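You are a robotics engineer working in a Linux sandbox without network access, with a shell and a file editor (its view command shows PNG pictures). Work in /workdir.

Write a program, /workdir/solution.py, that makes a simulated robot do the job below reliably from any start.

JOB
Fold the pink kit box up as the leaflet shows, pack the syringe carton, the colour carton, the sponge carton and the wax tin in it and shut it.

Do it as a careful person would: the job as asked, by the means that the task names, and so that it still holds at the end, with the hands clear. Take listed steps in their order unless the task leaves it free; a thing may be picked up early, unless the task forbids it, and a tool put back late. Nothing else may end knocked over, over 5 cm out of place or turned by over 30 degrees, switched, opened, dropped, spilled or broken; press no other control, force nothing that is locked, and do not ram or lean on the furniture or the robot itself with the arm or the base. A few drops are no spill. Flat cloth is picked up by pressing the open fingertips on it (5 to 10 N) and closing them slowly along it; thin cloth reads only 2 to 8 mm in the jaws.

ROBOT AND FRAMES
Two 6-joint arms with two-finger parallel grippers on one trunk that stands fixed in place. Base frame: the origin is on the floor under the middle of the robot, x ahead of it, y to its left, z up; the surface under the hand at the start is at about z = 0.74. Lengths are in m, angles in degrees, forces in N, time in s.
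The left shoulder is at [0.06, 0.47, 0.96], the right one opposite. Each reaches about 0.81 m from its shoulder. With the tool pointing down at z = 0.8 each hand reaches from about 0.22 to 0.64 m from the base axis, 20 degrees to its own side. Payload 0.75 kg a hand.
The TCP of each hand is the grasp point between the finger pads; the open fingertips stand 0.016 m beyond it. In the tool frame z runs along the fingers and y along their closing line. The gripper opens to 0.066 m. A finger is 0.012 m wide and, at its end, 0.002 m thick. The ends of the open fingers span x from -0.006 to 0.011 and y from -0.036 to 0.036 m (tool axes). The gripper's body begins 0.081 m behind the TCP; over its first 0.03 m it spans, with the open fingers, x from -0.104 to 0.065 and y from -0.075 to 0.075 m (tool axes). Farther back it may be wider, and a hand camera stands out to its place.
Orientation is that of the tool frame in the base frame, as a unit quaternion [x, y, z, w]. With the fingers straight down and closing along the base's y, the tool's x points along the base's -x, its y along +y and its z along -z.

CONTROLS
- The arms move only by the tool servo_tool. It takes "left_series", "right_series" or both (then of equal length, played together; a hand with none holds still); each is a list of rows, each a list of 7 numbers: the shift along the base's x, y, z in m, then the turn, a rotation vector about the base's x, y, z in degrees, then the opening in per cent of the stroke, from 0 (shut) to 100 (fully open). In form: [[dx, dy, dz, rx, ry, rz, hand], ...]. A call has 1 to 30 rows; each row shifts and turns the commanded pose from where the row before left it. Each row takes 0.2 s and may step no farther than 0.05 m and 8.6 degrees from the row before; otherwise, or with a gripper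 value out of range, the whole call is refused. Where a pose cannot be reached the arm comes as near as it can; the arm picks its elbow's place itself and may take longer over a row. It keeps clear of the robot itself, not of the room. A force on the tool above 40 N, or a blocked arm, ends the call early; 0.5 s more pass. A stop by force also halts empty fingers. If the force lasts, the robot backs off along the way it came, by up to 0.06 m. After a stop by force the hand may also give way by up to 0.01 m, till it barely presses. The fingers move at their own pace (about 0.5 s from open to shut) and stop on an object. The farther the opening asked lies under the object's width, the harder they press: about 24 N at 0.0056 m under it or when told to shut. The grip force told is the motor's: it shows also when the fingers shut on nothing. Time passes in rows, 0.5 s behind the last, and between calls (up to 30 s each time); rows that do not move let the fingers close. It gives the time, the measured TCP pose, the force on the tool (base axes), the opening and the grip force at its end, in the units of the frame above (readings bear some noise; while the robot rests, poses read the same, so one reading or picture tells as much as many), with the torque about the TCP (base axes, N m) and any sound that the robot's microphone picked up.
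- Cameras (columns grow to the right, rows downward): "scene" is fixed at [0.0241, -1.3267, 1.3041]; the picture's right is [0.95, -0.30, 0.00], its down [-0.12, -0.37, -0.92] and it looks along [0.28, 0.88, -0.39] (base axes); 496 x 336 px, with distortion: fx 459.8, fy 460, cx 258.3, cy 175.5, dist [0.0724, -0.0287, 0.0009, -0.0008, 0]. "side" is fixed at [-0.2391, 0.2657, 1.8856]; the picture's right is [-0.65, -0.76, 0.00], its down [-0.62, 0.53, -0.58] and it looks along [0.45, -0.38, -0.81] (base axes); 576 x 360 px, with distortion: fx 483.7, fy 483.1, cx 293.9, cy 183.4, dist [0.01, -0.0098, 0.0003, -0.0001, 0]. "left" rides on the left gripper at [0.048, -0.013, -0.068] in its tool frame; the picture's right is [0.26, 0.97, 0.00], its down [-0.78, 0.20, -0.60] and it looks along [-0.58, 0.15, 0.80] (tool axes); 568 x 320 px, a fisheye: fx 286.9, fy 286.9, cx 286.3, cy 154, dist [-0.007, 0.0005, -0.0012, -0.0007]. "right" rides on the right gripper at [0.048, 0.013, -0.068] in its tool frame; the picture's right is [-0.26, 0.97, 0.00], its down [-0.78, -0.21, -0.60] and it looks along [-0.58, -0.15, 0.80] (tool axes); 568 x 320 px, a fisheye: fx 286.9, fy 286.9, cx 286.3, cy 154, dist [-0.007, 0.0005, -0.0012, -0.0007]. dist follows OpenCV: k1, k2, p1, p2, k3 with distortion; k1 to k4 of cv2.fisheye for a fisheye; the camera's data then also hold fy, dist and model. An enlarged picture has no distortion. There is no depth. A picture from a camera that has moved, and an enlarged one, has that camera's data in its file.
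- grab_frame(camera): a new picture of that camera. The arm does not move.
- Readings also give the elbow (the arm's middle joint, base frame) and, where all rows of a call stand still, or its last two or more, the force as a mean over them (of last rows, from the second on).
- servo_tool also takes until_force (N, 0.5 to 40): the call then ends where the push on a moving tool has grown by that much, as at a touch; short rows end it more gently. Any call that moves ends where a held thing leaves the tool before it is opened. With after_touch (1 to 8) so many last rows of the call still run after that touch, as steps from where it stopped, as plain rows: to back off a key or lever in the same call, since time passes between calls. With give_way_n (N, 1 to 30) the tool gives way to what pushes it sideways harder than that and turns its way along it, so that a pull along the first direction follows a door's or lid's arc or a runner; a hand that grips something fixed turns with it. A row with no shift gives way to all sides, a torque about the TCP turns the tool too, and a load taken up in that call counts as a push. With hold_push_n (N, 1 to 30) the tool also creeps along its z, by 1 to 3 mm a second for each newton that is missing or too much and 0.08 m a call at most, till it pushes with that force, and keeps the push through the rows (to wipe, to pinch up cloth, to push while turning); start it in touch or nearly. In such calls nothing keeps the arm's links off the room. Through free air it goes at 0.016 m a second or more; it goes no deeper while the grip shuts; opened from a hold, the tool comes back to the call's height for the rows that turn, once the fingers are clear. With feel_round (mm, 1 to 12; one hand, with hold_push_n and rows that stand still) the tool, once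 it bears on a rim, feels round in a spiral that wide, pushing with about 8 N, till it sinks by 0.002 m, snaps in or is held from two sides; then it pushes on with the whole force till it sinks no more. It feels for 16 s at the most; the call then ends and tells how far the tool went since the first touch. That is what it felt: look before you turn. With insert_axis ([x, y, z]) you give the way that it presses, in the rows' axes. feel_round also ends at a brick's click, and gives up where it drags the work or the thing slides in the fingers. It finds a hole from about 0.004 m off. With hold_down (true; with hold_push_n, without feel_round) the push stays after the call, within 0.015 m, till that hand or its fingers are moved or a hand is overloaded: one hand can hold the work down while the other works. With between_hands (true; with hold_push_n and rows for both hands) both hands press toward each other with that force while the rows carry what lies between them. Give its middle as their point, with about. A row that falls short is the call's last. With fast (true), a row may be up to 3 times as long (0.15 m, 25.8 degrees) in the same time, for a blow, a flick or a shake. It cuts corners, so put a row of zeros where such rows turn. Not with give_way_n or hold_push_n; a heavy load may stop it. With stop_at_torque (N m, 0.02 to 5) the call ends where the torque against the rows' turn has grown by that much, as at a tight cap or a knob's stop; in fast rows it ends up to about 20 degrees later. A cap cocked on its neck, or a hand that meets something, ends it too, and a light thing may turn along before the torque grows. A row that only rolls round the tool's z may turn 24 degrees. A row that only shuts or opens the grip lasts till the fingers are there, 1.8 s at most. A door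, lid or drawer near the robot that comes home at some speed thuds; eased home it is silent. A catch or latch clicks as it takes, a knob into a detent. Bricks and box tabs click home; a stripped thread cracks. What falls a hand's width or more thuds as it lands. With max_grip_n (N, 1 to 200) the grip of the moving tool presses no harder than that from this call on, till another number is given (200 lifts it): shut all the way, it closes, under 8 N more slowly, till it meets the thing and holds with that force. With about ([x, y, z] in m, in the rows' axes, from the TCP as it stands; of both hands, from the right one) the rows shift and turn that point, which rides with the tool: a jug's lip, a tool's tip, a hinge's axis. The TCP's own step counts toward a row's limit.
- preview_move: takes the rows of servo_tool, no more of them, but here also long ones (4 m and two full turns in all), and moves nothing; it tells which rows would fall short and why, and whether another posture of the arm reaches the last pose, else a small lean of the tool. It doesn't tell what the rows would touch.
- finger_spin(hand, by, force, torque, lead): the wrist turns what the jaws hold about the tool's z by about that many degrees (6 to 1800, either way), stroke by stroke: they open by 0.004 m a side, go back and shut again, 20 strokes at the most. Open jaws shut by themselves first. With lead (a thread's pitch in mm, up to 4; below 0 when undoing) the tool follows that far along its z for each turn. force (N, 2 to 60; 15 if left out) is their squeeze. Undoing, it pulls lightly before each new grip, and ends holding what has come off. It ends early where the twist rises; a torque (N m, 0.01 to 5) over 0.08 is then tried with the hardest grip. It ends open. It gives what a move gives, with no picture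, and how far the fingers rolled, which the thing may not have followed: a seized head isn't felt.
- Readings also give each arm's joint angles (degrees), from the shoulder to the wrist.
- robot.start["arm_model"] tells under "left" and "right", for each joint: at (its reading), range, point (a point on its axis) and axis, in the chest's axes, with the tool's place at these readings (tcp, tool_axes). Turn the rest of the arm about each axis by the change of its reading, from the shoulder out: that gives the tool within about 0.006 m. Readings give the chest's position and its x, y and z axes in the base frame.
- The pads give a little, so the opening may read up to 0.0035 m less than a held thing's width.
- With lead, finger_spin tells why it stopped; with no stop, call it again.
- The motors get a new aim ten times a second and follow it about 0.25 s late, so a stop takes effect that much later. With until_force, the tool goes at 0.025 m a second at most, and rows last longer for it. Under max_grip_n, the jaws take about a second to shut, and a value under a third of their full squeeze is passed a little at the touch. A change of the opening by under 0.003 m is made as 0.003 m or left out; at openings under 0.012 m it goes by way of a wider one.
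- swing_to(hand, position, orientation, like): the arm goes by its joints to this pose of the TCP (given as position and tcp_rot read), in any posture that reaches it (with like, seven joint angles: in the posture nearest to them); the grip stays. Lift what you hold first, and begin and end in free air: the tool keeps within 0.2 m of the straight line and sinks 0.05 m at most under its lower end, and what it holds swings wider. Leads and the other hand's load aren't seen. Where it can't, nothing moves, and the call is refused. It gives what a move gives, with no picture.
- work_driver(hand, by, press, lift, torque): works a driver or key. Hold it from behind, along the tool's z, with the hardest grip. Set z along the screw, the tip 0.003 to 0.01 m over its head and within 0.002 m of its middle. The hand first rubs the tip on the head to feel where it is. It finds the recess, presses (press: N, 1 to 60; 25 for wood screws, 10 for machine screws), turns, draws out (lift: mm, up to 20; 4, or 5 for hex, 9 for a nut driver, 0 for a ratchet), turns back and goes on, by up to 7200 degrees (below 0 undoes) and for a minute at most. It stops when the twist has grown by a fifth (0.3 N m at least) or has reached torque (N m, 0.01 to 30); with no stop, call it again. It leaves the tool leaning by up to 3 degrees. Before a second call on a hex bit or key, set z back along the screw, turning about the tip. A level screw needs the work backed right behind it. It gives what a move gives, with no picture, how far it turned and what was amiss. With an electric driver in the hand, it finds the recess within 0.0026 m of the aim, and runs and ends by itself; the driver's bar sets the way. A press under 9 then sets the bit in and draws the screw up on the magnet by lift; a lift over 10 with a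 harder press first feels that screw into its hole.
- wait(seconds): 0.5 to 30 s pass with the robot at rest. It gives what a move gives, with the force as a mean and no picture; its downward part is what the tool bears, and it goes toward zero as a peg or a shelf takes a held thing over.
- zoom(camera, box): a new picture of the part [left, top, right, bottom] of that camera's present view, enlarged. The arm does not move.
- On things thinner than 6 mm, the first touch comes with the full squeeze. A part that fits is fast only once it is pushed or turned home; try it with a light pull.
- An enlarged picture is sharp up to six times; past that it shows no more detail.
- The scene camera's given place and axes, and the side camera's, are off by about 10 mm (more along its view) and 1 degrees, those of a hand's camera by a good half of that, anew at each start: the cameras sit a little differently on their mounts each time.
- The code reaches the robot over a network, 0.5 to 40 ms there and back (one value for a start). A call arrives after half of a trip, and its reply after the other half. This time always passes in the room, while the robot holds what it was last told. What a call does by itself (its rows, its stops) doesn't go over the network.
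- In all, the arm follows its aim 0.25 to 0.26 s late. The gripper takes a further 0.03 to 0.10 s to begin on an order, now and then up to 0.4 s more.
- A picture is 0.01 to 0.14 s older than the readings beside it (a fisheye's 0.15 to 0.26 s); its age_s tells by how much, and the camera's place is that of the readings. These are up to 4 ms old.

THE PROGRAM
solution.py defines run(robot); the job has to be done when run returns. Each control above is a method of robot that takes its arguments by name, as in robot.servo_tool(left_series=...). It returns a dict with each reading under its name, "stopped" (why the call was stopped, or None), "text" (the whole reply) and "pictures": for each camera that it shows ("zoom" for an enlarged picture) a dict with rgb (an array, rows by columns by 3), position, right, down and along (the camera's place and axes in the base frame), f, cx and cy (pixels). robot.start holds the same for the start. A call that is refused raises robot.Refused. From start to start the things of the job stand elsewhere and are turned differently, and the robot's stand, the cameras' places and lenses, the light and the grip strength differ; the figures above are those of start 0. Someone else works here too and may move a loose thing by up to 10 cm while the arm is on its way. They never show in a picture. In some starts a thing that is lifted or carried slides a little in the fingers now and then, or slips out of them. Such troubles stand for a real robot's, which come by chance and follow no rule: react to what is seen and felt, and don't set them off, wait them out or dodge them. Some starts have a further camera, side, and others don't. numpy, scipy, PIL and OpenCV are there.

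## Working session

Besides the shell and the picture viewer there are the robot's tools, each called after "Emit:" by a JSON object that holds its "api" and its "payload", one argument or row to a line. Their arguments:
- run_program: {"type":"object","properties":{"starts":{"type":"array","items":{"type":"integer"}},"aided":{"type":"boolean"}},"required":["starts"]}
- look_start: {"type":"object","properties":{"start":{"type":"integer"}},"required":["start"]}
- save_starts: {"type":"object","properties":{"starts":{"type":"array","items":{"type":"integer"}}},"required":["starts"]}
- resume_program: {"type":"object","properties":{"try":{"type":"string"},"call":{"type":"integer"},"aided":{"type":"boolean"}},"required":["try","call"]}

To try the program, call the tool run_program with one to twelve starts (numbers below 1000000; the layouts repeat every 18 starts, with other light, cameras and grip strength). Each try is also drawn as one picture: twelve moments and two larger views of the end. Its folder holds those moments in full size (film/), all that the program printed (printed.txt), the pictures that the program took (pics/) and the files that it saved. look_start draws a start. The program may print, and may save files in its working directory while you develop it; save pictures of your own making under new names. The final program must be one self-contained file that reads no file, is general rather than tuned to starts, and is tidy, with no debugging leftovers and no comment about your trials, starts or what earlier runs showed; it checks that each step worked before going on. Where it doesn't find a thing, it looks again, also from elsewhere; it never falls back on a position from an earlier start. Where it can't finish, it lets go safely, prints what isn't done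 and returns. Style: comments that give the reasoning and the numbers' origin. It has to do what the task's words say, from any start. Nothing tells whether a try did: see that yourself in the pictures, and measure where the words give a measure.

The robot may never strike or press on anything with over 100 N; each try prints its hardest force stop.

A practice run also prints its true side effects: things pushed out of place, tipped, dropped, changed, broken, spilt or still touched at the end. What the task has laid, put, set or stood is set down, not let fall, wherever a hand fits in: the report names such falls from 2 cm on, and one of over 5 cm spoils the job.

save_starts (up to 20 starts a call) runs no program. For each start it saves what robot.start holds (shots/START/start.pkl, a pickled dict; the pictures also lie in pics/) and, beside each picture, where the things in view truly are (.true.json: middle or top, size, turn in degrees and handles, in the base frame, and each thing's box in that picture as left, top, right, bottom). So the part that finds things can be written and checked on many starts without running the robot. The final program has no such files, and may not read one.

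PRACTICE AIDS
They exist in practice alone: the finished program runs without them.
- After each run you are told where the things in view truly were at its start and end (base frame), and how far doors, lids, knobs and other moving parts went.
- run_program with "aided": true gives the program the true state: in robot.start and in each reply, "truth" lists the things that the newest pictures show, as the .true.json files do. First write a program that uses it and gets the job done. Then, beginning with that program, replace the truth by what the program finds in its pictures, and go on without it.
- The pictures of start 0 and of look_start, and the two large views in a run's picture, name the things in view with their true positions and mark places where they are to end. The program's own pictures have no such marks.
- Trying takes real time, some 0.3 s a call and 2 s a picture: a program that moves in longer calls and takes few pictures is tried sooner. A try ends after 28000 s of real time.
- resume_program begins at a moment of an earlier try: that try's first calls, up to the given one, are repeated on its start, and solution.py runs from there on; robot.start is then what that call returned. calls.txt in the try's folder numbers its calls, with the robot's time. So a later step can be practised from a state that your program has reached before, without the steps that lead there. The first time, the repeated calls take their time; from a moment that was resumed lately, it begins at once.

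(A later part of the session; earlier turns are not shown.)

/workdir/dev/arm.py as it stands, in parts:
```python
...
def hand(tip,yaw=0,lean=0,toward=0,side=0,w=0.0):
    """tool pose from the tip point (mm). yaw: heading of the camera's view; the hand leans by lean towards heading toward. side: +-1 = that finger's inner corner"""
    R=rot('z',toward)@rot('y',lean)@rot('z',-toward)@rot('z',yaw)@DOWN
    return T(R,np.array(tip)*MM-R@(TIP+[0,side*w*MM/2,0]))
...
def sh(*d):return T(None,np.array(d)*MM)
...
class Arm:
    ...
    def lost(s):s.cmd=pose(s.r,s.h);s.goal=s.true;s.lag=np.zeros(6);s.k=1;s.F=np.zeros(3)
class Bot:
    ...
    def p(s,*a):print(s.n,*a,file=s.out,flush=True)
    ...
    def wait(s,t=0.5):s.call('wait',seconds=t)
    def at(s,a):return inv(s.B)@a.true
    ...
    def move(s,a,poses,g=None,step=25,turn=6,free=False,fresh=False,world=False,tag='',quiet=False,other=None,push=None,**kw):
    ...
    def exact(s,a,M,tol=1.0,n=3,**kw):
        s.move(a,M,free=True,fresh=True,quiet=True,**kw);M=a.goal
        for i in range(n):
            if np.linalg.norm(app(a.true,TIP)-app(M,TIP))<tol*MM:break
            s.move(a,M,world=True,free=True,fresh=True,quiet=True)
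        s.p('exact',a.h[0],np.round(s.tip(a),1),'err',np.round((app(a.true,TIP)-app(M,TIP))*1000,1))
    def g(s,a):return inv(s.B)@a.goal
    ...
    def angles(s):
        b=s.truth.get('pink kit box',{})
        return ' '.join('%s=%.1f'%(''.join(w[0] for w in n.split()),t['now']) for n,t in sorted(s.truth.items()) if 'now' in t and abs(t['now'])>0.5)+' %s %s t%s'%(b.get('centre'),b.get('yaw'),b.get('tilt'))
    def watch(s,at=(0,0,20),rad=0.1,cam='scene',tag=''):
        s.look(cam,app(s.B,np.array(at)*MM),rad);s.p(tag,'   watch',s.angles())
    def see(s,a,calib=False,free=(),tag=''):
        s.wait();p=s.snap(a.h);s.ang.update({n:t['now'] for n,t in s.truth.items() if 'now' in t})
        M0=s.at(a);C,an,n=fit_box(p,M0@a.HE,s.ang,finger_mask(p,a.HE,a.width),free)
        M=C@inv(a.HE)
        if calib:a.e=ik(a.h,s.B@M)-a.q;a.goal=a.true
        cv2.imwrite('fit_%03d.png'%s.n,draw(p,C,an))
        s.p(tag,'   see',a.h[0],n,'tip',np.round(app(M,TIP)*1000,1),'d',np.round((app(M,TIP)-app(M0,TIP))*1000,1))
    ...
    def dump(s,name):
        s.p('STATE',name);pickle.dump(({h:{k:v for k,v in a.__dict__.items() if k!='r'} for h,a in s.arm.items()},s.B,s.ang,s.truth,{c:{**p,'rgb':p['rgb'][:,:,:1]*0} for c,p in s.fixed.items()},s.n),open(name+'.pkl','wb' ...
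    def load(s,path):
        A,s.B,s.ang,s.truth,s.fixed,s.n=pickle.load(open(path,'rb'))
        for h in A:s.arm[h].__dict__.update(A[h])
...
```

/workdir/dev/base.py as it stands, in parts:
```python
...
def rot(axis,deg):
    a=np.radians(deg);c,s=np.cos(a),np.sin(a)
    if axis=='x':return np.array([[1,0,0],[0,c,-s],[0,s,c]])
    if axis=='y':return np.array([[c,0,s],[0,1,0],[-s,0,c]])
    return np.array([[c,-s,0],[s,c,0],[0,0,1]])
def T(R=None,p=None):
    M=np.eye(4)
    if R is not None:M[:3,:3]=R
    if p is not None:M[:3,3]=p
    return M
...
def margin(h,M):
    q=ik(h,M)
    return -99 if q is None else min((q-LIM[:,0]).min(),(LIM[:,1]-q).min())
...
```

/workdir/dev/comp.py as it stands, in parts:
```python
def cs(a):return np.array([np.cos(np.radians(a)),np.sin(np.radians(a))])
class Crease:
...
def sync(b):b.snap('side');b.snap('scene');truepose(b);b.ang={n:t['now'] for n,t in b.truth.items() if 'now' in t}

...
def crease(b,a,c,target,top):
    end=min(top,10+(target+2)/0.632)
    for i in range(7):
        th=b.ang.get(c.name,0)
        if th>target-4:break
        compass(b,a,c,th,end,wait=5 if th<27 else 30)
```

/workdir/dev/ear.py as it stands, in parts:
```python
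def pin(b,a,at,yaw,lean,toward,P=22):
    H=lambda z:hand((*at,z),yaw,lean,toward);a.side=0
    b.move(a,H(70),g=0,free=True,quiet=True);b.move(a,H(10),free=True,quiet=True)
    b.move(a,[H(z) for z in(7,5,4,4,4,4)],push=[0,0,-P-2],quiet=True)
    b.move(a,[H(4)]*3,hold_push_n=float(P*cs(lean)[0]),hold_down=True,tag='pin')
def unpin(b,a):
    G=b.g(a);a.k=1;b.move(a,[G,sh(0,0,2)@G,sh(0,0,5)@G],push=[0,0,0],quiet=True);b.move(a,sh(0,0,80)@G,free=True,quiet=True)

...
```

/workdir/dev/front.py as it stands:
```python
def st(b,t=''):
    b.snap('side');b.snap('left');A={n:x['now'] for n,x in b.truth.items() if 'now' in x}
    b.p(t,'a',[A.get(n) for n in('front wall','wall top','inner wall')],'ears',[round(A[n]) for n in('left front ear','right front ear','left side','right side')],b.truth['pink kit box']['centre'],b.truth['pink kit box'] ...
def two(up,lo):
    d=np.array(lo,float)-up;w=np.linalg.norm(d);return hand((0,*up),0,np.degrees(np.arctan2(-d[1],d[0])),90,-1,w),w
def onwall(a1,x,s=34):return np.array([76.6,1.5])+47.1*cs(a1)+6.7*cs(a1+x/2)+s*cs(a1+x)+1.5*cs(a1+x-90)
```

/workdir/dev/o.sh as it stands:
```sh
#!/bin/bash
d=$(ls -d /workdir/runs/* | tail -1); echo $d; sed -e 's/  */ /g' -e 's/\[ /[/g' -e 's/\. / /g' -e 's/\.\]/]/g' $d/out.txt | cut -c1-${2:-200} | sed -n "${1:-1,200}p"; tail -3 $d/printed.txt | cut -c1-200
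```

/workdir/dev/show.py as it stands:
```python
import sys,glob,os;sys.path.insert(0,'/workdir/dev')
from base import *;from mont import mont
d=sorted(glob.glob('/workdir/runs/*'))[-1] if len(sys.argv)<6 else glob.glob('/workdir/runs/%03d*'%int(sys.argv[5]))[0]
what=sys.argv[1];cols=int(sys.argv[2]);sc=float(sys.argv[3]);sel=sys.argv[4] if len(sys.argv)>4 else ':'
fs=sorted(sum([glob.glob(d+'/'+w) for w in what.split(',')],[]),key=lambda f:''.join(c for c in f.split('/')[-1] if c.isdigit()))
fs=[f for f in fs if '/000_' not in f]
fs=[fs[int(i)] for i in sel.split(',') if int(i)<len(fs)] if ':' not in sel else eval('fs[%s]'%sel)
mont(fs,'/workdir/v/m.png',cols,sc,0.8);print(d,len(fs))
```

```bash
cd /workdir/dev; python3 - <<'E'
import pickle,numpy as np
A,B,ang,truth,fixed,n=pickle.load(open('../runs/036_start4/s2.pkl','rb'))
for k in('front wall','wall top','inner wall','left front ear','left side','pink kit box','inside'):
    print(k,{a:b for a,b in truth[k].items() if a not in('name','box')})
print(truth.keys())
E
python3 show.py 'pics/*zoom.png' 2 1.0; ls ../runs/036_start4/pics | tail -12
```

```text
front wall {'centre': [0.35, 0.012, 0.765], 'moves': 'turns', 'axis': [1.0, -0.01, 0.0], 'pivot': [0.35, 0.012, 0.741], 'now': 90.5, 'shut_open': [90.0, 0.0]}
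wall top {'centre': [0.35, 0.009, 0.79], 'moves': 'turns', 'axis': [1.0, -0.01, 0.0], 'pivot': [0.35, 0.012, 0.788], 'now': 59.5, 'shut_open': [90.0, 0.0]}
inner wall {'centre': [0.35, 0.006, 0.769], 'handles': [[0.35, 0.006, 0.754]], 'moves': 'turns', 'axis': [1.0, -0.01, 0.0], 'pivot': [0.35, 0.006, 0.792], 'now': 119.9, 'shut_open': [90.0, 0.0]}
left front ear {'centre': [0.413, 0.009, 0.766], 'handles': [[0.39, 0.009, 0.757]], 'moves': 'turns', 'axis': [0.04, 0.0, 1.0], 'pivot': [0.442, 0.008, 0.766], 'now': 90.0, 'shut_open': [90.0, 0.0]}
left side {'centre': [0.442, -0.065, 0.765], 'moves': 'turns', 'axis': [-0.01, -1.0, 0.0], 'pivot': [0.441, -0.065, 0.741], 'now': 87.8, 'shut_open': [90.0, 0.0]}
pink kit box {'centre': [0.35, -0.064, 0.741], 'size': [0.183, 0.153, 0.003], 'yaw': 180.0, 'tilt': 0, 'foot_top_z': [0.74, 0.743]}
inside {'top': [0.35, -0.066, 0.743], 'size': [0.156, 0.116], 'yaw': 180.0}
dict_keys(['pink kit box', 'syringe carton', 'inside', 'colour carton', 'sponge carton', 'wax tin', 'right side', 'right back ear', 'back wall', 'front wall', 'right front ear', 'wall top', 'left side', 'inner wall', 'right lid wing', 'lid', 'left back ear', 'left lid wing', 'lid flap', 'left front ear', 'box leaflet'])
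/workdir/runs/036_start4 2
583_zoom.json
583_zoom.png
585_side.json
585_side.png
586_left.json
586_left.png
589_side.json
589_side.png
590_left.json
590_left.png
591_zoom.json
591_zoom.png
```

View /workdir/v/m.png

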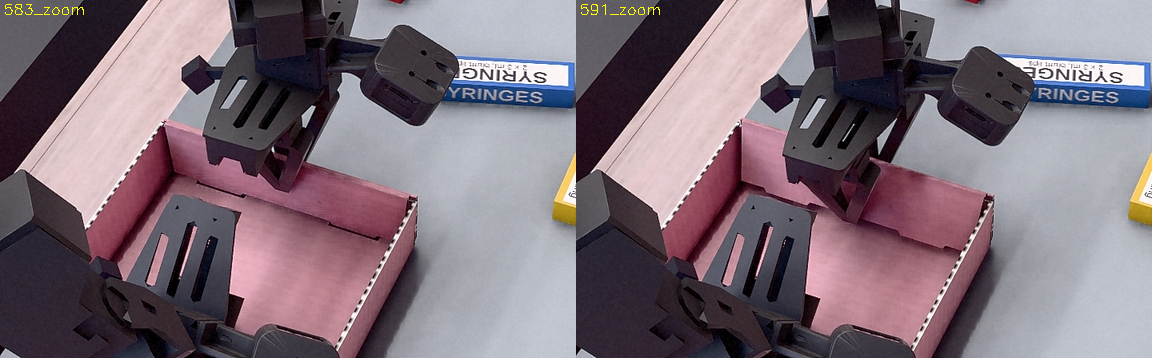

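```bash
cd /workdir/dev
cat > e26.py <<'E'
def main(b):
    b.load('/workdir/runs/036_start4/s1.pkl');R,L=b.R,b.L
    b.wait(15);L.g=12
    S=[two(onwall(a1,x,36),lo) for a1,x,lo in[(90,165,(79,20)),(89,140,(80,25)),(87,110,(82,30)),(85,80,(84,36)),(80,60,(90,40))]]
    b.move(L,[M for M,w in S],g=[w for M,w in S],push=[0,0,0],step=8,tag='unroll');st(b)
    b.move(L,sh(0,40,30)@b.g(L),tag='off');st(b)
    P=lambda v,z:hand((0,v,z),0,50,90);L.side=0
    b.move(L,P(100,85),g=0,free=True,quiet=True);b.see(L);st(b);b.watch((0,70,40),0.12,'side');b.dump('s1')
    A=b.ang;h3=np.array([76.6,1.5])+47.1*cs(A['front wall'])+6.7*cs(A['front wall']+A['wall top'])
    b.p(h3);b.exact(L,P(h3[0]-16,h3[1]+8),2)
    b.move(L,P(h3[0]-16,h3[1]-1),step=3,push=[0,-2,-6],tag='top');st(b)
    b.move(L,P(54,50),step=3,push=[0,-3,-12],tag='top');st(b)
    b.dump('s2');b.watch((0,70,40),0.12,'scene')
E
./mk.sh base.py vis.py arm.py comp.py ear.py front.py e26.py
```

```text
(no output)
```

Emit:
{"api": "resume_program", "payload": {
  "try": "036_start4",
  "call": 526,
  "aided": true
}}

```text
start 4: the program ran to its end; ended at 758 s after 23 calls; force stops 0; side effects: kit box is still touched; kit box inner is still touched; picture: runs/037_start4/film.png
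truly, at the start (base frame, m): pink kit box middle [0.4, -0.085, 0.741], turned 175.0 degrees; syringe carton middle [0.437, 0.173, 0.749], turned -162.0 degrees; pink kit box inside top [0.4, -0.087, 0.743], turned 175.0 degrees; colour carton middle [0.324, 0.275, 0.749], turned -94.0 degrees; sponge carton middle [0.541, 0.097, 0.749], turned -90.0 degrees; wax tin middle [0.625, 0.196, 0.749], turned 97.0 degrees; pink kit box right side middle [0.285, -0.075, 0.741], turned to 0.0 degrees (shut 90.0, open 0.0); pink kit box right back ear middle [0.277, -0.174, 0.741], turned to 0.0 degrees (shut 90.0, open 0.0); pink kit box back wall middle [0.391, -0.185, 0.741], turned to -0.0 degrees (shut 90.0, open 0.0); pink kit box front wall middle [0.409, 0.014, 0.741], turned to -0.0 degrees (shut 90.0, open 0.0); pink kit box right front ear middle [0.295, 0.027, 0.741], turned to -0.0 degrees (shut 90.0, open 0.0); pink kit box wall top middle [0.412, 0.041, 0.741], turned to -0.0 degrees (shut 90.0, open 0.0); pink kit box left side middle [0.515, -0.096, 0.741], turned to 0.0 degrees (shut 90.0, open 0.0); pink kit box inner wall middle [0.414, 0.068, 0.741], turned to 0.0 degrees (shut 90.0, open 0.0); pink kit box right lid wing middle [0.278, -0.274, 0.741], turned to 0.0 degrees (shut 90.0, open 0.0); pink kit box lid middle [0.383, -0.28, 0.741], turned to 0.0 degrees (shut 90.0, open 0.0)
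truly, at the end (base frame, m): pink kit box middle [0.349, -0.065, 0.741], turned 180.0 degrees; syringe carton middle [0.437, 0.173, 0.749], turned -162.0 degrees; pink kit box inside top [0.349, -0.067, 0.743], turned 180.0 degrees; colour carton middle [0.324, 0.275, 0.749], turned -94.0 degrees; sponge carton middle [0.541, 0.097, 0.749], turned -90.0 degrees; wax tin middle [0.625, 0.196, 0.749], turned 97.0 degrees; pink kit box inner wall middle [0.349, 0.014, 0.788], turned to 84.5 degrees (shut 90.0, open 0.0); pink kit box wall top middle [0.35, 0.038, 0.784], turned to 38.3 degrees (shut 90.0, open 0.0); pink kit box front wall middle [0.35, 0.025, 0.761], turned to 55.7 degrees (shut 90.0, open 0.0); pink kit box back wall middle [0.348, -0.166, 0.742], turned to 0.1 degrees (shut 90.0, open 0.0); pink kit box left back ear middle [0.414, -0.143, 0.765], turned to 82.0 degrees (shut 90.0, open 0.0); pink kit box left front ear middle [0.412, 0.002, 0.765], turned to 101.9 degrees (shut 90.0, open 0.0); pink kit box right front ear middle [0.287, 0.004, 0.765], turned to 98.7 degrees (shut 90.0, open 0.0); pink kit box right back ear middle [0.283, -0.143, 0.765], turned to 79.7 degrees (shut 90.0, open 0.0); pink kit box left side middle [0.44, -0.066, 0.765], turned to 90.1 degrees (shut 90.0, open 0.0); pink kit box right side middle [0.258, -0.065, 0.765], turned to 90.3 degrees (shut 90.0, open 0.0)
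truly, parts that move: pink kit box right side turns from 90 (shut) to 0 (open) degrees: 0 at the start, 0 to 90.3 on the way, 90.3 at the end; pink kit box right back ear turns from 90 (shut) to 0 (open) degrees: 0 at the start, 0 to 79.7 on the way, 79.7 at the end; pink kit box back wall turns from 90 (shut) to 0 (open) degrees: -0 at the start, -0 to 0.1 on the way, 0.1 at the end; pink kit box front wall turns from 90 (shut) to 0 (open) degrees: -0 at the start, -0 to 91.7 on the way, 55.7 at the end; pink kit box right front ear turns from 90 (shut) to 0 (open) degrees: -0 at the start, -0 to 98.7 on the way, 98.7 at the end; pink kit box wall top turns from 90 (shut) to 0 (open) degrees: -0 at the start, -0 to 60.4 on the way, 38.3 at the end; pink kit box left side turns from 90 (shut) to 0 (open) degrees: 0 at the start, 0 to 90.1 on the way, 90.1 at the end; pink kit box inner wall turns from 90 (shut) to 0 (open) degrees: 0 at the start, 0 to 123.9 on the way, 84.5 at the end
```

```bash
cd /workdir/dev; ./o.sh 1,80 150; python3 show.py 'pics/*zoom.png' 2 1.0
```

```text
/workdir/runs/037_start4
528 unroll l tip [0.8 78.6 49.1] err [0.8 5.6 -10.1] F [3 -2 -7] w 51.4 G 8.5 
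530 a [56.5, 20.1, 62.2] ears [84, 86, 84, 88] [0.349, -0.065, 0.741] 0 R [1 3 27]
531 off l tip [1 110.7 93.1] err [1 -2.2 3.8] F [2 -2 -1] w 51.8 G 0.1 
533 a [51.6, 26.8, 56.7] ears [82, 86, 84, 88] [0.349, -0.065, 0.741] 0 R [2 6 24]
537 see l 48 tip [-1.6 103.9 81 ] d [-0.3 5.8 -5.3]
539 a [51.6, 26.8, 56.7] ears [82, 86, 84, 88] [0.349, -0.065, 0.741] 0 R [2 5 25]
540 watch fw=51.6 iw=56.7 lbe=82.0 lfe=82.3 ls=83.6 rbe=79.7 rfe=85.6 rs=87.9 wt=26.8 [0.349, -0.065, 0.741] 180.0 t0
540 STATE s1
540 [107.20328252 44.97511601]
542 exact l [1 92.3 52 ] err [1 1.1 -1 ]
543 top l tip [0.8 89.6 46.6] err [0.8 -1.6 2.6] F [-2 5 11] w 0.0 G 24.1 
545 a [48.2, 42.1, 77.8] ears [85, 85, 88, 88] [0.349, -0.065, 0.741] 0 R [1 4 25]
546 top l tip [4.7 58.7 48.2] err [4.7 4.7 -1.8] F [-1 6 17] w 0.0 G 23.4 
548 a [55.6, 38.3, 84.5] ears [102, 98, 90, 90] [0.349, -0.065, 0.741] 0 R [2 3 26]
548 STATE s2
549 watch fw=55.6 iw=84.5 lbe=82.0 lfe=101.9 ls=90.1 rbe=79.7 rfe=98.6 rs=90.3 wt=38.3 [0.349, -0.065, 0.741] 180.0 t0
/workdir/runs/037_start4 2
```

```bash
cd /workdir/dev
sed -i 's/^def two(up,lo):/def two(up,lo,u=0):/; s/return hand((0,\*up),0,np/return hand((u,*up),0,np/' front.py
cat > e27.py <<'E'
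def main(b):
    b.load('/workdir/runs/034_start4/s2.pkl');R,L=b.R,b.L
    unpin(b,R);pin(b,R,(15,-30),0,42,-90,22);sync(b);L.side=-1
    S=[];U=48
    for a1,x,s,lean,w,f in[(30,16,38,50,15,0),(60,15,38,50,15,2),(80,18,38,50,25,3),(89,28,38,52,38,4),(89,45,38,54,48,5),(86,60,37,50,52,6)]:
        up=onwall(a1,x,s);S.append((*two(up,up+w*cs(-lean),U),f*cs(a1+x+90)))
    for a1,x,s,lo,f in[(83,78,35,(83,35),6),(83,95,34,(82,33),7),(84,110,33,(81,30),8),(86,125,33,(80,27),9),(88,140,33,(79,23),8),(90,153,33,(78,20),6),(90,167,33,(78,17),4),(90,180,33,(78,15.5),2)]:
        S.append((*two(onwall(a1,x,s),lo,U),(0,-f)))
    b.move(L,S[0][0],g=15,free=True,quiet=True)
    for i,(M,w,f) in enumerate(S[1:]):
        r=b.move(L,M,g=[w-1.5],step=6,turn=4,push=[0,*f],tag='roll',quiet=i<12)
        if i%3==0:st(b)
    b.move(L,[b.g(L)]*6,g=0,max_grip_n=12,tag='pinch');st(b)
    unpin(b,R);b.dump('s1')
    P=lambda z:hand((-50,70.5,z),-90,30,180)
    b.move(R,hand((-60,-60,110),-90,30,180),free=True,quiet=True);b.see(R,True)
    b.move(R,P(75),free=True,quiet=True);b.see(R);st(b);b.exact(R,P(57));b.dump('s2')
    for z,f in((53,6),(52,12),(51,18),(50,24),(50,30)):
        b.move(R,[P(z)]*3,push=[0,0,-f],tag='press');st(b)
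    b.watch((0,70,40),0.15,'side')
    b.move(R,[P(51),P(55),P(80)],push=[0,0,0],tag='up');st(b)
    b.move(L,[b.g(L)]*4,g=30,max_grip_n=200,push=[0,0,0],tag='open');st(b);b.watch((0,70,40),0.15,'side');b.dump('s3')
E
./mk.sh base.py vis.py arm.py comp.py ear.py front.py e27.py
```

```text
(no output)
```

Emit:
{"api": "resume_program", "payload": {
  "try": "034_start4",
  "call": 474,
  "aided": true
}}

```text
start 4: the program crashed; ended at 732 s after 43 calls; force stops 0; side effects: kit box front is still touched; kit box inner is still touched; picture: runs/038_start4/film.png
truly, at the start (base frame, m): pink kit box middle [0.4, -0.085, 0.741], turned 175.0 degrees; syringe carton middle [0.437, 0.173, 0.749], turned -162.0 degrees; pink kit box inside top [0.4, -0.087, 0.743], turned 175.0 degrees; colour carton middle [0.324, 0.275, 0.749], turned -94.0 degrees; sponge carton middle [0.541, 0.097, 0.749], turned -90.0 degrees; wax tin middle [0.625, 0.196, 0.749], turned 97.0 degrees; pink kit box right side middle [0.285, -0.075, 0.741], turned to 0.0 degrees (shut 90.0, open 0.0); pink kit box right back ear middle [0.277, -0.174, 0.741], turned to 0.0 degrees (shut 90.0, open 0.0); pink kit box back wall middle [0.391, -0.185, 0.741], turned to -0.0 degrees (shut 90.0, open 0.0); pink kit box front wall middle [0.409, 0.014, 0.741], turned to -0.0 degrees (shut 90.0, open 0.0); pink kit box right front ear middle [0.295, 0.027, 0.741], turned to -0.0 degrees (shut 90.0, open 0.0); pink kit box wall top middle [0.412, 0.041, 0.741], turned to -0.0 degrees (shut 90.0, open 0.0); pink kit box left side middle [0.515, -0.096, 0.741], turned to 0.0 degrees (shut 90.0, open 0.0); pink kit box inner wall middle [0.414, 0.068, 0.741], turned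 to 0.0 degrees (shut 90.0, open 0.0); pink kit box right lid wing middle [0.278, -0.274, 0.741], turned to 0.0 degrees (shut 90.0, open 0.0); pink kit box lid middle [0.383, -0.28, 0.741], turned to 0.0 degrees (shut 90.0, open 0.0)
truly, at the end (base frame, m): pink kit box middle [0.354, -0.067, 0.741], turned -179.0 degrees; syringe carton middle [0.437, 0.173, 0.749], turned -162.0 degrees; pink kit box inside top [0.354, -0.069, 0.743], turned -179.0 degrees; colour carton middle [0.324, 0.275, 0.749], turned -94.0 degrees; sponge carton middle [0.541, 0.097, 0.749], turned -90.0 degrees; wax tin middle [0.625, 0.196, 0.749], turned 97.0 degrees; pink kit box left front ear middle [0.416, 0.007, 0.766], turned to 89.9 degrees (shut 90.0, open 0.0); pink kit box wall top middle [0.352, 0.007, 0.791], turned to 41.9 degrees (shut 90.0, open 0.0); pink kit box inner wall middle [0.352, -0.001, 0.771], turned to 123.0 degrees (shut 90.0, open 0.0); pink kit box front wall middle [0.352, 0.009, 0.765], turned to 90.5 degrees (shut 90.0, open 0.0); pink kit box left side middle [0.446, -0.065, 0.765], turned to 87.1 degrees (shut 90.0, open 0.0); pink kit box right back ear middle [0.288, -0.146, 0.766], turned to 79.7 degrees (shut 90.0, open 0.0); pink kit box right front ear middle [0.289, 0.005, 0.766], turned to 89.9 degrees (shut 90.0, open 0.0); pink kit box right side middle [0.261, -0.069, 0.765], turned to 87.1 degrees (shut 90.0, open 0.0); pink kit box back wall middle [0.355, -0.167, 0.742], turned to -0.0 degrees (shut 90.0, open 0.0); pink kit box left back ear middle [0.422, -0.143, 0.766], turned to 81.0 degrees (shut 90.0, open 0.0)
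truly, parts that move: pink kit box right side turns from 90 (shut) to 0 (open) degrees: 0 at the start, 0 to 87.1 on the way, 87.1 at the end; pink kit box right back ear turns from 90 (shut) to 0 (open) degrees: 0 at the start, 0 to 79.7 on the way, 79.7 at the end; pink kit box back wall turns from 90 (shut) to 0 (open) degrees: -0 at the start, -0 to -0 on the way, -0 at the end; pink kit box front wall turns from 90 (shut) to 0 (open) degrees: -0 at the start, -0 to 92.8 on the way, 90.5 at the end; pink kit box right front ear turns from 90 (shut) to 0 (open) degrees: -0 at the start, -0 to 104.2 on the way, 89.9 at the end; pink kit box wall top turns from 90 (shut) to 0 (open) degrees: -0 at the start, -0 to 41.9 on the way, 41.9 at the end; pink kit box left side turns from 90 (shut) to 0 (open) degrees: 0 at the start, 0 to 87.1 on the way, 87.1 at the end; pink kit box inner wall turns from 90 (shut) to 0 (open) degrees: 0 at the start, 0 to 123 on the way, 123 at the end
Traceback (most recent call last):
  File "solution.py", line 329, in run
    np.set_printoptions(suppress=True);main(Bot(robot))
                                       ~~~~^^^^^^^^^^^^
  File "solution.py", line 459, in main
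    b.move(R,hand((-60,-60,110),-90,30,180),free=True,quiet=True);b.see(R,True)
    ~~~~~~^^^^^^^^^^^^^^^^^^^^^^^^^^^^^^^^^^^^^^^^^^^^^^^^^^^^^^^
  File "solution.py", line 287, in move
    if any('out of reach' in x for x in extra):s.p(tag,extra);raise RuntimeError('reach')
                                                              ^^^^^^^^^^^^^^^^^^^^^^^^^^^
RuntimeError: reach
```

```bash
cd /workdir/dev; ./o.sh 1,80 170; python3 show.py 'pics/*zoom.png' 2 1.0
```

```text
/workdir/runs/038_start4
483 pin r tip [18.7 -33 4.4] err [3.7 -3 0.4] F [2 2 27] w 0.0 G 23.0 
490 a [62.9, 4.7, 9.8] ears [82, 83, 79, 79] [0.351, -0.063, 0.741] 0 R [3 3 24]
495 a [92.3, 17.5, 22.5] ears [101, 102, 79, 79] [0.351, -0.064, 0.741] 0 R [3 5 23]
500 a [91.1, 26.3, 62.7] ears [96, 94, 79, 80] [0.351, -0.064, 0.741] 0 R [1 4 22]
505 a [90.8, 16.9, 93.2] ears [92, 92, 81, 81] [0.352, -0.065, 0.741] 0 R [0 2 26]
508 roll l tip [42.6 62.3 36.6] err [-5.4 -10.9 21 ] F [-8 8 23] w 26.6 G 24.3 
510 a [90.6, 16.2, 104.8] ears [91, 91, 82, 82] [0.352, -0.065, 0.741] 0 R [0 4 23]
511 pinch l tip [42.8 62.6 34 ] err [-5.2 -10.6 18.5] F [-4 5 21] w 25.9 G 9.8 
513 a [90.7, 22.5, 105.0] ears [92, 92, 83, 84] [0.353, -0.066, 0.741] 0 R [1 3 22]
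516 STATE s1
517 ['right hand out of reach, approached as far as the arm can:row 17 (row 17: joint 6 at its end (1 is at the shoulder); short by 0.003 m and 2.0 degrees)']
    if any('out of reach' in x for x in extra):s.p(tag,extra);raise RuntimeError('reach')
                                                              ^^^^^^^^^^^^^^^^^^^^^^^^^^^
RuntimeError: reachTraceback (most recent call last):
  File "/workdir/dev/show.py", line 8, in <module>
    mont(fs,'/workdir/v/m.png',cols,sc,0.8);print(d,len(fs))
    ~~~~^^^^^^^^^^^^^^^^^^^^^^^^^^^^^^^^^^^
  File "/workdir/dev/mont.py", line 4, in mont
    H=max(i.shape[0] for i in ims);W=max(i.shape[1] for i in ims)
ValueError: max() iterable argument is empty
```

```bash
cd /workdir/dev
cat > e28.py <<'E'
def main(b):
    b.load('/workdir/runs/038_start4/s1.pkl');R,L=b.R,b.L
    b.move(L,[b.g(L)]*6,g=0,max_grip_n=200,tag='pinch');st(b);sync(b)
    b.p([(y,margin('right',b.B@hand((-50,70.5,55),y,30,180))) for y in(-90,90)])
    P=lambda z:hand((-50,70.5,z),90,30,180)
    b.move(R,hand((-40,-80,130),90,10,180),free=True,quiet=True)
    b.move(R,hand((-60,-30,110),90,30,180),free=True,quiet=True);b.see(R,True)
    b.move(R,P(75),free=True,quiet=True);b.see(R);b.move(L,[b.g(L)]*3,max_grip_n=12,tag='ease');st(b);b.exact(R,P(57));b.dump('s2')
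    for z,f in((53,6),(52,12),(51,18),(50,24),(50,30)):
        b.move(R,[P(z)]*3,push=[0,0,-f],tag='press');st(b)
    b.watch((0,70,40),0.15,'side')
    b.move(R,[P(51),P(55),P(80)],push=[0,0,0],tag='up');st(b)
    b.move(L,[b.g(L)]*4,g=30,max_grip_n=200,push=[0,0,0],tag='open');st(b);b.watch((0,70,40),0.15,'side');b.dump('s3')
E
./mk.sh base.py vis.py arm.py comp.py ear.py front.py e28.py
```

```text
(no output)
```

Emit:
{"api": "resume_program", "payload": {
  "try": "038_start4",
  "call": 516,
  "aided": true
}}

```text
start 4: the program crashed; ended at 752 s after 28 calls; force stops 0; side effects: kit box front is still touched; kit box roll is still touched; kit box inner is still touched; picture: runs/039_start4/film.png
truly, at the start (base frame, m): pink kit box middle [0.4, -0.085, 0.741], turned 175.0 degrees; syringe carton middle [0.437, 0.173, 0.749], turned -162.0 degrees; pink kit box inside top [0.4, -0.087, 0.743], turned 175.0 degrees; colour carton middle [0.324, 0.275, 0.749], turned -94.0 degrees; sponge carton middle [0.541, 0.097, 0.749], turned -90.0 degrees; wax tin middle [0.625, 0.196, 0.749], turned 97.0 degrees; pink kit box right side middle [0.285, -0.075, 0.741], turned to 0.0 degrees (shut 90.0, open 0.0); pink kit box right back ear middle [0.277, -0.174, 0.741], turned to 0.0 degrees (shut 90.0, open 0.0); pink kit box back wall middle [0.391, -0.185, 0.741], turned to -0.0 degrees (shut 90.0, open 0.0); pink kit box front wall middle [0.409, 0.014, 0.741], turned to -0.0 degrees (shut 90.0, open 0.0); pink kit box right front ear middle [0.295, 0.027, 0.741], turned to -0.0 degrees (shut 90.0, open 0.0); pink kit box wall top middle [0.412, 0.041, 0.741], turned to -0.0 degrees (shut 90.0, open 0.0); pink kit box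 left side middle [0.515, -0.096, 0.741], turned to 0.0 degrees (shut 90.0, open 0.0); pink kit box inner wall middle [0.414, 0.068, 0.741], turned to 0.0 degrees (shut 90.0, open 0.0); pink kit box right lid wing middle [0.278, -0.274, 0.741], turned to 0.0 degrees (shut 90.0, open 0.0); pink kit box lid middle [0.383, -0.28, 0.741], turned to 0.0 degrees (shut 90.0, open 0.0)
truly, at the end (base frame, m): pink kit box middle [0.354, -0.068, 0.742], turned 180.0 degrees; syringe carton middle [0.437, 0.173, 0.749], turned -162.0 degrees; pink kit box inside top [0.354, -0.07, 0.744], turned 180.0 degrees; colour carton middle [0.324, 0.275, 0.749], turned -94.0 degrees; sponge carton middle [0.541, 0.097, 0.749], turned -90.0 degrees; wax tin middle [0.625, 0.196, 0.749], turned 97.0 degrees; pink kit box right front ear middle [0.291, 0.005, 0.766], turned to 90.0 degrees (shut 90.0, open 0.0); pink kit box wall top middle [0.354, 0.005, 0.79], turned to 61.6 degrees (shut 90.0, open 0.0); pink kit box inner wall middle [0.354, 0.002, 0.769], turned to 117.9 degrees (shut 90.0, open 0.0); pink kit box front wall middle [0.354, 0.008, 0.765], turned to 90.5 degrees (shut 90.0, open 0.0); pink kit box left side middle [0.447, -0.068, 0.766], turned to 88.0 degrees (shut 90.0, open 0.0); pink kit box right side middle [0.262, -0.068, 0.766], turned to 88.0 degrees (shut 90.0, open 0.0); pink kit box left back ear middle [0.42, -0.146, 0.767], turned to 81.0 degrees (shut 90.0, open 0.0); pink kit box right back ear middle [0.288, -0.146, 0.767], turned to 79.7 degrees (shut 90.0, open 0.0); pink kit box back wall middle [0.354, -0.169, 0.743], turned to -0.8 degrees (shut 90.0, open 0.0); pink kit box lid middle [0.354, -0.264, 0.743], turned to -0.0 degrees (shut 90.0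, open 0.0)
truly, parts that move: pink kit box right side turns from 90 (shut) to 0 (open) degrees: 0 at the start, 0 to 88 on the way, 88 at the end; pink kit box right back ear turns from 90 (shut) to 0 (open) degrees: 0 at the start, 0 to 79.7 on the way, 79.7 at the end; pink kit box back wall turns from 90 (shut) to 0 (open) degrees: -0 at the start, -0.8 to -0 on the way, -0.8 at the end; pink kit box front wall turns from 90 (shut) to 0 (open) degrees: -0 at the start, -0 to 92.8 on the way, 90.5 at the end; pink kit box right front ear turns from 90 (shut) to 0 (open) degrees: -0 at the start, -0 to 104.2 on the way, 90 at the end; pink kit box wall top turns from 90 (shut) to 0 (open) degrees: -0 at the start, -0 to 61.6 on the way, 61.6 at the end; pink kit box left side turns from 90 (shut) to 0 (open) degrees: 0 at the start, 0 to 88 on the way, 88 at the end; pink kit box inner wall turns from 90 (shut) to 0 (open) degrees: 0 at the start, 0 to 124.3 on the way, 117.9 at the end
Traceback (most recent call last):
  File "solution.py", line 329, in run
    np.set_printoptions(suppress=True);main(Bot(robot))
                                       ~~~~^^^^^^^^^^^^
  File "solution.py", line 453, in main
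    b.move(R,[P(z)]*3,push=[0,0,-f],tag='press');st(b)
    ~~~~~~^^^^^^^^^^^^^^^^^^^^^^^^^^^^^^^^^^^^^^
  File "solution.py", line 287, in move
    if any('out of reach' in x for x in extra):s.p(tag,extra);raise RuntimeError('reach')
                                                              ^^^^^^^^^^^^^^^^^^^^^^^^^^^
RuntimeError: reach
```

```bash
cd /workdir/dev; ./o.sh 1,80 170; python3 show.py 'pics/*zoom.png' 2 1.0
```

```text
/workdir/runs/039_start4
517 pinch l tip [44.5 67.4 25.6] err [-3.5 -5.8 10 ] F [-4 4 14] w 11.5 G 29.2 
519 a [90.5, 44.6, 124.3] ears [90, 90, 87, 87] [0.353, -0.067, 0.742] 0 R [1 1 -2]
521 [(-90, np.float64(0.621918349630505)), (90, np.float64(28.585452805028282))]
527 see r 44 tip [-63.6 -33.4 104.7] d [-2.7 -3.9 -1 ]
531 see r 68 tip [-51.7 70.9 61.6] d [-1.8 3.4 -5.8]
532 ease l tip [43.6 71.8 23.5] err [-2.4 -5.4 8 ] F [-3 2 12] w 8.5 G 12.9 
534 a [90.5, 59.6, 119.7] ears [90, 90, 88, 88] [0.354, -0.069, 0.742] 0 R [-1 -2 1]
540 exact r [-49.6 70.1 57.7] err [0.4 -0.4 0.7]
540 STATE s2
541 press r tip [-49.5 70.3 57.4] err [0.5 -0.2 4.4] F [-1 -5 16] w 0.0 G 22.7 
543 a [90.5, 61.0, 118.5] ears [90, 90, 88, 88] [0.354, -0.069, 0.742] 0 R [-1 -5 16]
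544 press ["right hand out of reach, approached as far as the arm can:row 2 (row 2: the arm would meet the robot's body; short by 0.004 m and 0.0 degrees)"]
    if any('out of reach' in x for x in extra):s.p(tag,extra);raise RuntimeError('reach')
                                                              ^^^^^^^^^^^^^^^^^^^^^^^^^^^
RuntimeError: reachTraceback (most recent call last):
  File "/workdir/dev/show.py", line 8, in <module>
    mont(fs,'/workdir/v/m.png',cols,sc,0.8);print(d,len(fs))
    ~~~~^^^^^^^^^^^^^^^^^^^^^^^^^^^^^^^^^^^
  File "/workdir/dev/mont.py", line 4, in mont
    H=max(i.shape[0] for i in ims);W=max(i.shape[1] for i in ims)
ValueError: max() iterable argument is empty
```

```bash
cd /workdir/dev; cat > e29.py <<'E'
def main(b):
    b.load('/workdir/runs/039_start4/s2.pkl');R,L=b.R,b.L
    P=lambda z:hand((-50,69.5,z+4),90,20,180)
    b.move(R,P(62),free=True,quiet=True);b.exact(R,P(56));b.watch((0,70,60),0.15,'side')
    for z,f in((53,6),(52,12),(51,18),(50,24),(50,30)):
        b.move(R,[P(z)]*3,push=[0,0,-f],tag='press');st(b)
        if b.r['stopped']:break
    b.watch((0,70,40),0.15,'side')
    b.move(R,[P(51),P(55),P(80)],push=[0,0,0],tag='up');st(b)
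    b.move(L,[b.g(L)]*4,g=30,max_grip_n=200,push=[0,0,0],tag='open');st(b);b.watch((0,70,40),0.15,'side');b.dump('s3')
E
./mk.sh base.py vis.py arm.py comp.py ear.py front.py e29.py
```

```text
(no output)
```

Emit:
{"api": "resume_program", "payload": {
  "try": "039_start4",
  "call": 540,
  "aided": true
}}

```text
start 4: the program crashed; ended at 766 s after 28 calls; force stops 0; side effects: kit box front is still touched; kit box inner is still touched; picture: runs/040_start4/film.png
truly, at the start (base frame, m): pink kit box middle [0.4, -0.085, 0.741], turned 175.0 degrees; syringe carton middle [0.437, 0.173, 0.749], turned -162.0 degrees; pink kit box inside top [0.4, -0.087, 0.743], turned 175.0 degrees; colour carton middle [0.324, 0.275, 0.749], turned -94.0 degrees; sponge carton middle [0.541, 0.097, 0.749], turned -90.0 degrees; wax tin middle [0.625, 0.196, 0.749], turned 97.0 degrees; pink kit box right side middle [0.285, -0.075, 0.741], turned to 0.0 degrees (shut 90.0, open 0.0); pink kit box right back ear middle [0.277, -0.174, 0.741], turned to 0.0 degrees (shut 90.0, open 0.0); pink kit box back wall middle [0.391, -0.185, 0.741], turned to -0.0 degrees (shut 90.0, open 0.0); pink kit box front wall middle [0.409, 0.014, 0.741], turned to -0.0 degrees (shut 90.0, open 0.0); pink kit box right front ear middle [0.295, 0.027, 0.741], turned to -0.0 degrees (shut 90.0, open 0.0); pink kit box wall top middle [0.412, 0.041, 0.741], turned to -0.0 degrees (shut 90.0, open 0.0); pink kit box left side middle [0.515, -0.096, 0.741], turned to 0.0 degrees (shut 90.0, open 0.0); pink kit box inner wall middle [0.414, 0.068, 0.741], turned to 0.0 degrees (shut 90.0, open 0.0); pink kit box right lid wing middle [0.278, -0.274, 0.741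], turned to 0.0 degrees (shut 90.0, open 0.0); pink kit box lid middle [0.383, -0.28, 0.741], turned to 0.0 degrees (shut 90.0, open 0.0)
truly, at the end (base frame, m): pink kit box middle [0.354, -0.069, 0.742], turned 180.0 degrees; syringe carton middle [0.437, 0.173, 0.749], turned -162.0 degrees; pink kit box inside top [0.354, -0.07, 0.743], turned 180.0 degrees; colour carton middle [0.324, 0.275, 0.749], turned -94.0 degrees; sponge carton middle [0.541, 0.097, 0.749], turned -90.0 degrees; wax tin middle [0.625, 0.196, 0.749], turned 97.0 degrees; pink kit box wall top middle [0.354, 0.005, 0.789], turned to 88.9 degrees (shut 90.0, open 0.0); pink kit box inner wall middle [0.354, 0.002, 0.765], turned to 91.6 degrees (shut 90.0, open 0.0); pink kit box front wall middle [0.354, 0.008, 0.765], turned to 89.5 degrees (shut 90.0, open 0.0); pink kit box right front ear middle [0.292, 0.005, 0.765], turned to 89.6 degrees (shut 90.0, open 0.0); pink kit box left side middle [0.446, -0.069, 0.765], turned to 89.2 degrees (shut 90.0, open 0.0); pink kit box right side middle [0.263, -0.069, 0.765], turned to 89.2 degrees (shut 90.0, open 0.0); pink kit box left back ear middle [0.42, -0.146, 0.765], turned to 81.0 degrees (shut 90.0, open 0.0); pink kit box right back ear middle [0.288, -0.147, 0.765], turned to 79.6 degrees (shut 90.0, open 0.0); pink kit box back wall middle [0.354, -0.169, 0.742], turned to -0.0 degrees (shut 90.0, open 0.0); pink kit box lid middle [0.354, -0.264, 0.741], turned to 0.0 degrees (shut 90.0, open 0.0)
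truly, parts that move: pink kit box right side turns from 90 (shut) to 0 (open) degrees: 0 at the start, 0 to 89.2 on the way, 89.2 at the end; pink kit box right back ear turns from 90 (shut) to 0 (open) degrees: 0 at the start, 0 to 79.7 on the way, 79.6 at the end; pink kit box back wall turns from 90 (shut) to 0 (open) degrees: -0 at the start, -0.7 to -0 on the way, -0 at the end; pink kit box front wall turns from 90 (shut) to 0 (open) degrees: -0 at the start, -0 to 90.6 on the way, 89.5 at the end; pink kit box right front ear turns from 90 (shut) to 0 (open) degrees: -0 at the start, -0 to 91.2 on the way, 89.6 at the end; pink kit box wall top turns from 90 (shut) to 0 (open) degrees: -0 at the start, -0 to 88.9 on the way, 88.9 at the end; pink kit box left side turns from 90 (shut) to 0 (open) degrees: 0 at the start, 0 to 89.2 on the way, 89.2 at the end; pink kit box inner wall turns from 90 (shut) to 0 (open) degrees: 0 at the start, 0 to 124.3 on the way, 91.6 at the end
Traceback (most recent call last):
  File "solution.py", line 329, in run
    np.set_printoptions(suppress=True);main(Bot(robot))
                                       ~~~~^^^^^^^^^^^^
  File "solution.py", line 452, in main
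    b.move(R,[P(51),P(55),P(80)],push=[0,0,0],tag='up');st(b)
    ~~~~~~^^^^^^^^^^^^^^^^^^^^^^^^^^^^^^^^^^^^^^^^^^^^^
  File "solution.py", line 287, in move
    if any('out of reach' in x for x in extra):s.p(tag,extra);raise RuntimeError('reach')
                                                              ^^^^^^^^^^^^^^^^^^^^^^^^^^^
RuntimeError: reach
```

```bash
cd /workdir/dev; ./o.sh 1,80 170; python3 show.py 'pics/*zoom.png' 3 0.8
```

```text
/workdir/runs/040_start4
550 exact r [-52.2 70.8 60.2] err [-2.2 1.3 0.2]
551 watch fw=90.5 iw=119.0 lbe=81.0 lfe=90.0 ls=88.0 rbe=79.6 rfe=90.0 rs=88.0 wt=60.5 [0.354, -0.069, 0.742] 180.0 t0
552 press r tip [-52.9 70.8 57.9] err [-2.9 1.3 0.9] F [-0 0 11] w 0.0 G 22.2 
554 a [90.5, 60.6, 118.8] ears [90, 90, 88, 88] [0.354, -0.069, 0.742] 0 R [-0 0 11]
555 press r tip [-52.9 70.9 57.8] err [-2.9 1.4 1.8] F [0 -2 19] w 0.0 G 22.5 
557 a [90.5, 61.2, 118.3] ears [90, 90, 88, 88] [0.354, -0.069, 0.742] 0 R [0 -2 19]
558 press r tip [-53 70.5 56.8] err [-3 1 1.8] F [0 0 22] w 0.0 G 22.3 
560 a [90.0, 72.6, 107.6] ears [90, 90, 88, 88] [0.354, -0.069, 0.742] 0 R [0 0 22]
561 press r tip [-53.3 70 55.5] err [-3.3 0.5 1.5] F [-1 0 33] w 0.0 G 23.1 heard:click, click
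563 a [90.0, 82.2, 98.3] ears [90, 90, 89, 89] [0.354, -0.069, 0.742] 0 R [-1 0 33]
564 press r tip [-53 69.9 54.9] err [-3 0.4 0.9] F [2 1 37] w 0.0 G 23.5 
566 a [90.1, 88.3, 92.3] ears [90, 90, 89, 89] [0.354, -0.069, 0.742] 0 R [2 1 37]
567 watch fw=90.0 iw=92.2 lbe=81.0 lfe=89.6 ls=89.1 rbe=79.6 rfe=89.6 rs=89.1 wt=88.4 [0.354, -0.069, 0.742] 180.0 t0
568 up ['right hand out of reach, approached as far as the arm can:row 3 (row 3: the arm would meet the other arm; short by 0.007 m and 0.0 degrees)']
    if any('out of reach' in x for x in extra):s.p(tag,extra);raise RuntimeError('reach')
                                                              ^^^^^^^^^^^^^^^^^^^^^^^^^^^
RuntimeError: reach
/workdir/runs/040_start4 2
```

```bash
cd /workdir/dev
cat > e30.py <<'E'
def main(b):
    b.load('/workdir/runs/039_start4/s2.pkl');R,L=b.R,b.L
    R.lost();L.lost();L.g=0;R.g=0
    b.move(R,[sh(-3,0,6)@b.g(R),sh(-25,-25,25)@b.g(R),hand((-50,-150,130),90,0)],free=True,quiet=True);sync(b)
    G=b.at(L);b.B=T(rot('z',0),[0.39,-0.045,0.74]);b.move(L,[sh(0,0,1)@G],max_grip_n=200,free=True,tag='carry')
    b.move(L,[b.g(L)]*3,g=30);b.move(L,[sh(0,0,60)@b.g(L),hand((0,160,130),0,30,90)],free=True,quiet=True);sync(b);b.p(b.angles())
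    b.move(R,hand((0,-205,150),90,0),g=66,free=True,quiet=True);b.see(R,True)
    crease(b,R,Crease('right lid wing',39,-205,90),95,168);b.dump('s1')
    crease(b,R,Crease('left lid wing',39,-205,90),95,168)
    b.move(R,hand((0,-240,110),0,0),g=66,free=True,quiet=True)
    crease(b,R,Crease('lid flap',37.5,0,0),97,170);b.dump('s2')
E
./mk.sh base.py vis.py arm.py comp.py ear.py front.py e30.py
```

```text
(no output)
```

Emit:
{"api": "resume_program", "payload": {
  "try": "040_start4",
  "call": 567,
  "aided": true
}}

```text
start 4: the program crashed; ended at 766 s after 1 calls; force stops 0; side effects: kit box front is still touched; kit box roll is still touched; kit box inner is still touched; picture: runs/041_start4/film.png
truly, at the start (base frame, m): pink kit box middle [0.4, -0.085, 0.741], turned 175.0 degrees; syringe carton middle [0.437, 0.173, 0.749], turned -162.0 degrees; pink kit box inside top [0.4, -0.087, 0.743], turned 175.0 degrees; colour carton middle [0.324, 0.275, 0.749], turned -94.0 degrees; sponge carton middle [0.541, 0.097, 0.749], turned -90.0 degrees; wax tin middle [0.625, 0.196, 0.749], turned 97.0 degrees; pink kit box right side middle [0.285, -0.075, 0.741], turned to 0.0 degrees (shut 90.0, open 0.0); pink kit box right back ear middle [0.277, -0.174, 0.741], turned to 0.0 degrees (shut 90.0, open 0.0); pink kit box back wall middle [0.391, -0.185, 0.741], turned to -0.0 degrees (shut 90.0, open 0.0); pink kit box front wall middle [0.409, 0.014, 0.741], turned to -0.0 degrees (shut 90.0, open 0.0); pink kit box right front ear middle [0.295, 0.027, 0.741], turned to -0.0 degrees (shut 90.0, open 0.0); pink kit box wall top middle [0.412, 0.041, 0.741], turned to -0.0 degrees (shut 90.0, open 0.0); pink kit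 box left side middle [0.515, -0.096, 0.741], turned to 0.0 degrees (shut 90.0, open 0.0); pink kit box inner wall middle [0.414, 0.068, 0.741], turned to 0.0 degrees (shut 90.0, open 0.0); pink kit box right lid wing middle [0.278, -0.274, 0.741], turned to 0.0 degrees (shut 90.0, open 0.0); pink kit box lid middle [0.383, -0.28, 0.741], turned to 0.0 degrees (shut 90.0, open 0.0)
truly, at the end (base frame, m): pink kit box middle [0.354, -0.069, 0.742], turned 180.0 degrees; syringe carton middle [0.437, 0.173, 0.749], turned -162.0 degrees; pink kit box inside top [0.354, -0.07, 0.743], turned 180.0 degrees; colour carton middle [0.324, 0.275, 0.749], turned -94.0 degrees; sponge carton middle [0.541, 0.097, 0.749], turned -90.0 degrees; wax tin middle [0.625, 0.196, 0.749], turned 97.0 degrees; pink kit box right front ear middle [0.292, 0.005, 0.765], turned to 89.6 degrees (shut 90.0, open 0.0); pink kit box wall top middle [0.354, 0.005, 0.789], turned to 89.0 degrees (shut 90.0, open 0.0); pink kit box inner wall middle [0.354, 0.002, 0.765], turned to 91.6 degrees (shut 90.0, open 0.0); pink kit box front wall middle [0.354, 0.008, 0.765], turned to 90.0 degrees (shut 90.0, open 0.0); pink kit box left side middle [0.446, -0.069, 0.765], turned to 89.2 degrees (shut 90.0, open 0.0); pink kit box right side middle [0.262, -0.068, 0.765], turned to 89.2 degrees (shut 90.0, open 0.0); pink kit box left back ear middle [0.42, -0.146, 0.766], turned to 81.0 degrees (shut 90.0, open 0.0); pink kit box right back ear middle [0.288, -0.146, 0.766], turned to 79.6 degrees (shut 90.0, open 0.0); pink kit box back wall middle [0.354, -0.169, 0.742], turned to -0.2 degrees (shut 90.0, open 0.0); pink kit box lid middle [0.354, -0.264, 0.742], turned to 0.1 degrees (shut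 90.0, open 0.0)
truly, parts that move: pink kit box right side turns from 90 (shut) to 0 (open) degrees: 0 at the start, 0 to 89.2 on the way, 89.2 at the end; pink kit box right back ear turns from 90 (shut) to 0 (open) degrees: 0 at the start, 0 to 79.7 on the way, 79.6 at the end; pink kit box back wall turns from 90 (shut) to 0 (open) degrees: -0 at the start, -0.2 to -0 on the way, -0.2 at the end; pink kit box front wall turns from 90 (shut) to 0 (open) degrees: -0 at the start, -0 to 90.5 on the way, 90 at the end; pink kit box right front ear turns from 90 (shut) to 0 (open) degrees: -0 at the start, -0 to 90 on the way, 89.6 at the end; pink kit box wall top turns from 90 (shut) to 0 (open) degrees: -0 at the start, -0 to 89 on the way, 89 at the end; pink kit box left side turns from 90 (shut) to 0 (open) degrees: 0 at the start, 0 to 89.2 on the way, 89.2 at the end; pink kit box inner wall turns from 90 (shut) to 0 (open) degrees: 0 at the start, 0 to 119 on the way, 91.6 at the end
Traceback (most recent call last):
  File "solution.py", line 329, in run
    np.set_printoptions(suppress=True);main(Bot(robot))
                                       ~~~~^^^^^^^^^^^^
  File "solution.py", line 447, in main
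    b.move(R,[sh(-3,0,6)@b.g(R),sh(-25,-25,25)@b.g(R),hand((-50,-150,130),90,0)],free=True,quiet=True);sync(b)
    ~~~~~~^^^^^^^^^^^^^^^^^^^^^^^^^^^^^^^^^^^^^^^^^^^^^^^^^^^^^^^^^^^^^^^^^^^^^^^^^^^^^^^^^^^^^^^^^^^^
  File "solution.py", line 287, in move
    if any('out of reach' in x for x in extra):s.p(tag,extra);raise RuntimeError('reach')
                                                              ^^^^^^^^^^^^^^^^^^^^^^^^^^^
RuntimeError: reach
```

```bash
cd /workdir/dev; ./o.sh 1,140 150 | grep -v -e ' exact ' -e ' open ' -e ' level ' -e ' grip ' | sed -e 's/fw=.* llw/llw/' -e 's/fw=.* rlw/rlw/'
```

```text
/workdir/runs/041_start4
541 ["right hand out of reach, approached as far as the arm can:row 1 (row 1: the arm would meet the robot's body; short by 0.013 m and 0.0 degrees)"]
    if any('out of reach' in x for x in extra):s.p(tag,extra);raise RuntimeError('reach')
                                                              ^^^^^^^^^^^^^^^^^^^^^^^^^^^
RuntimeError: reach
```

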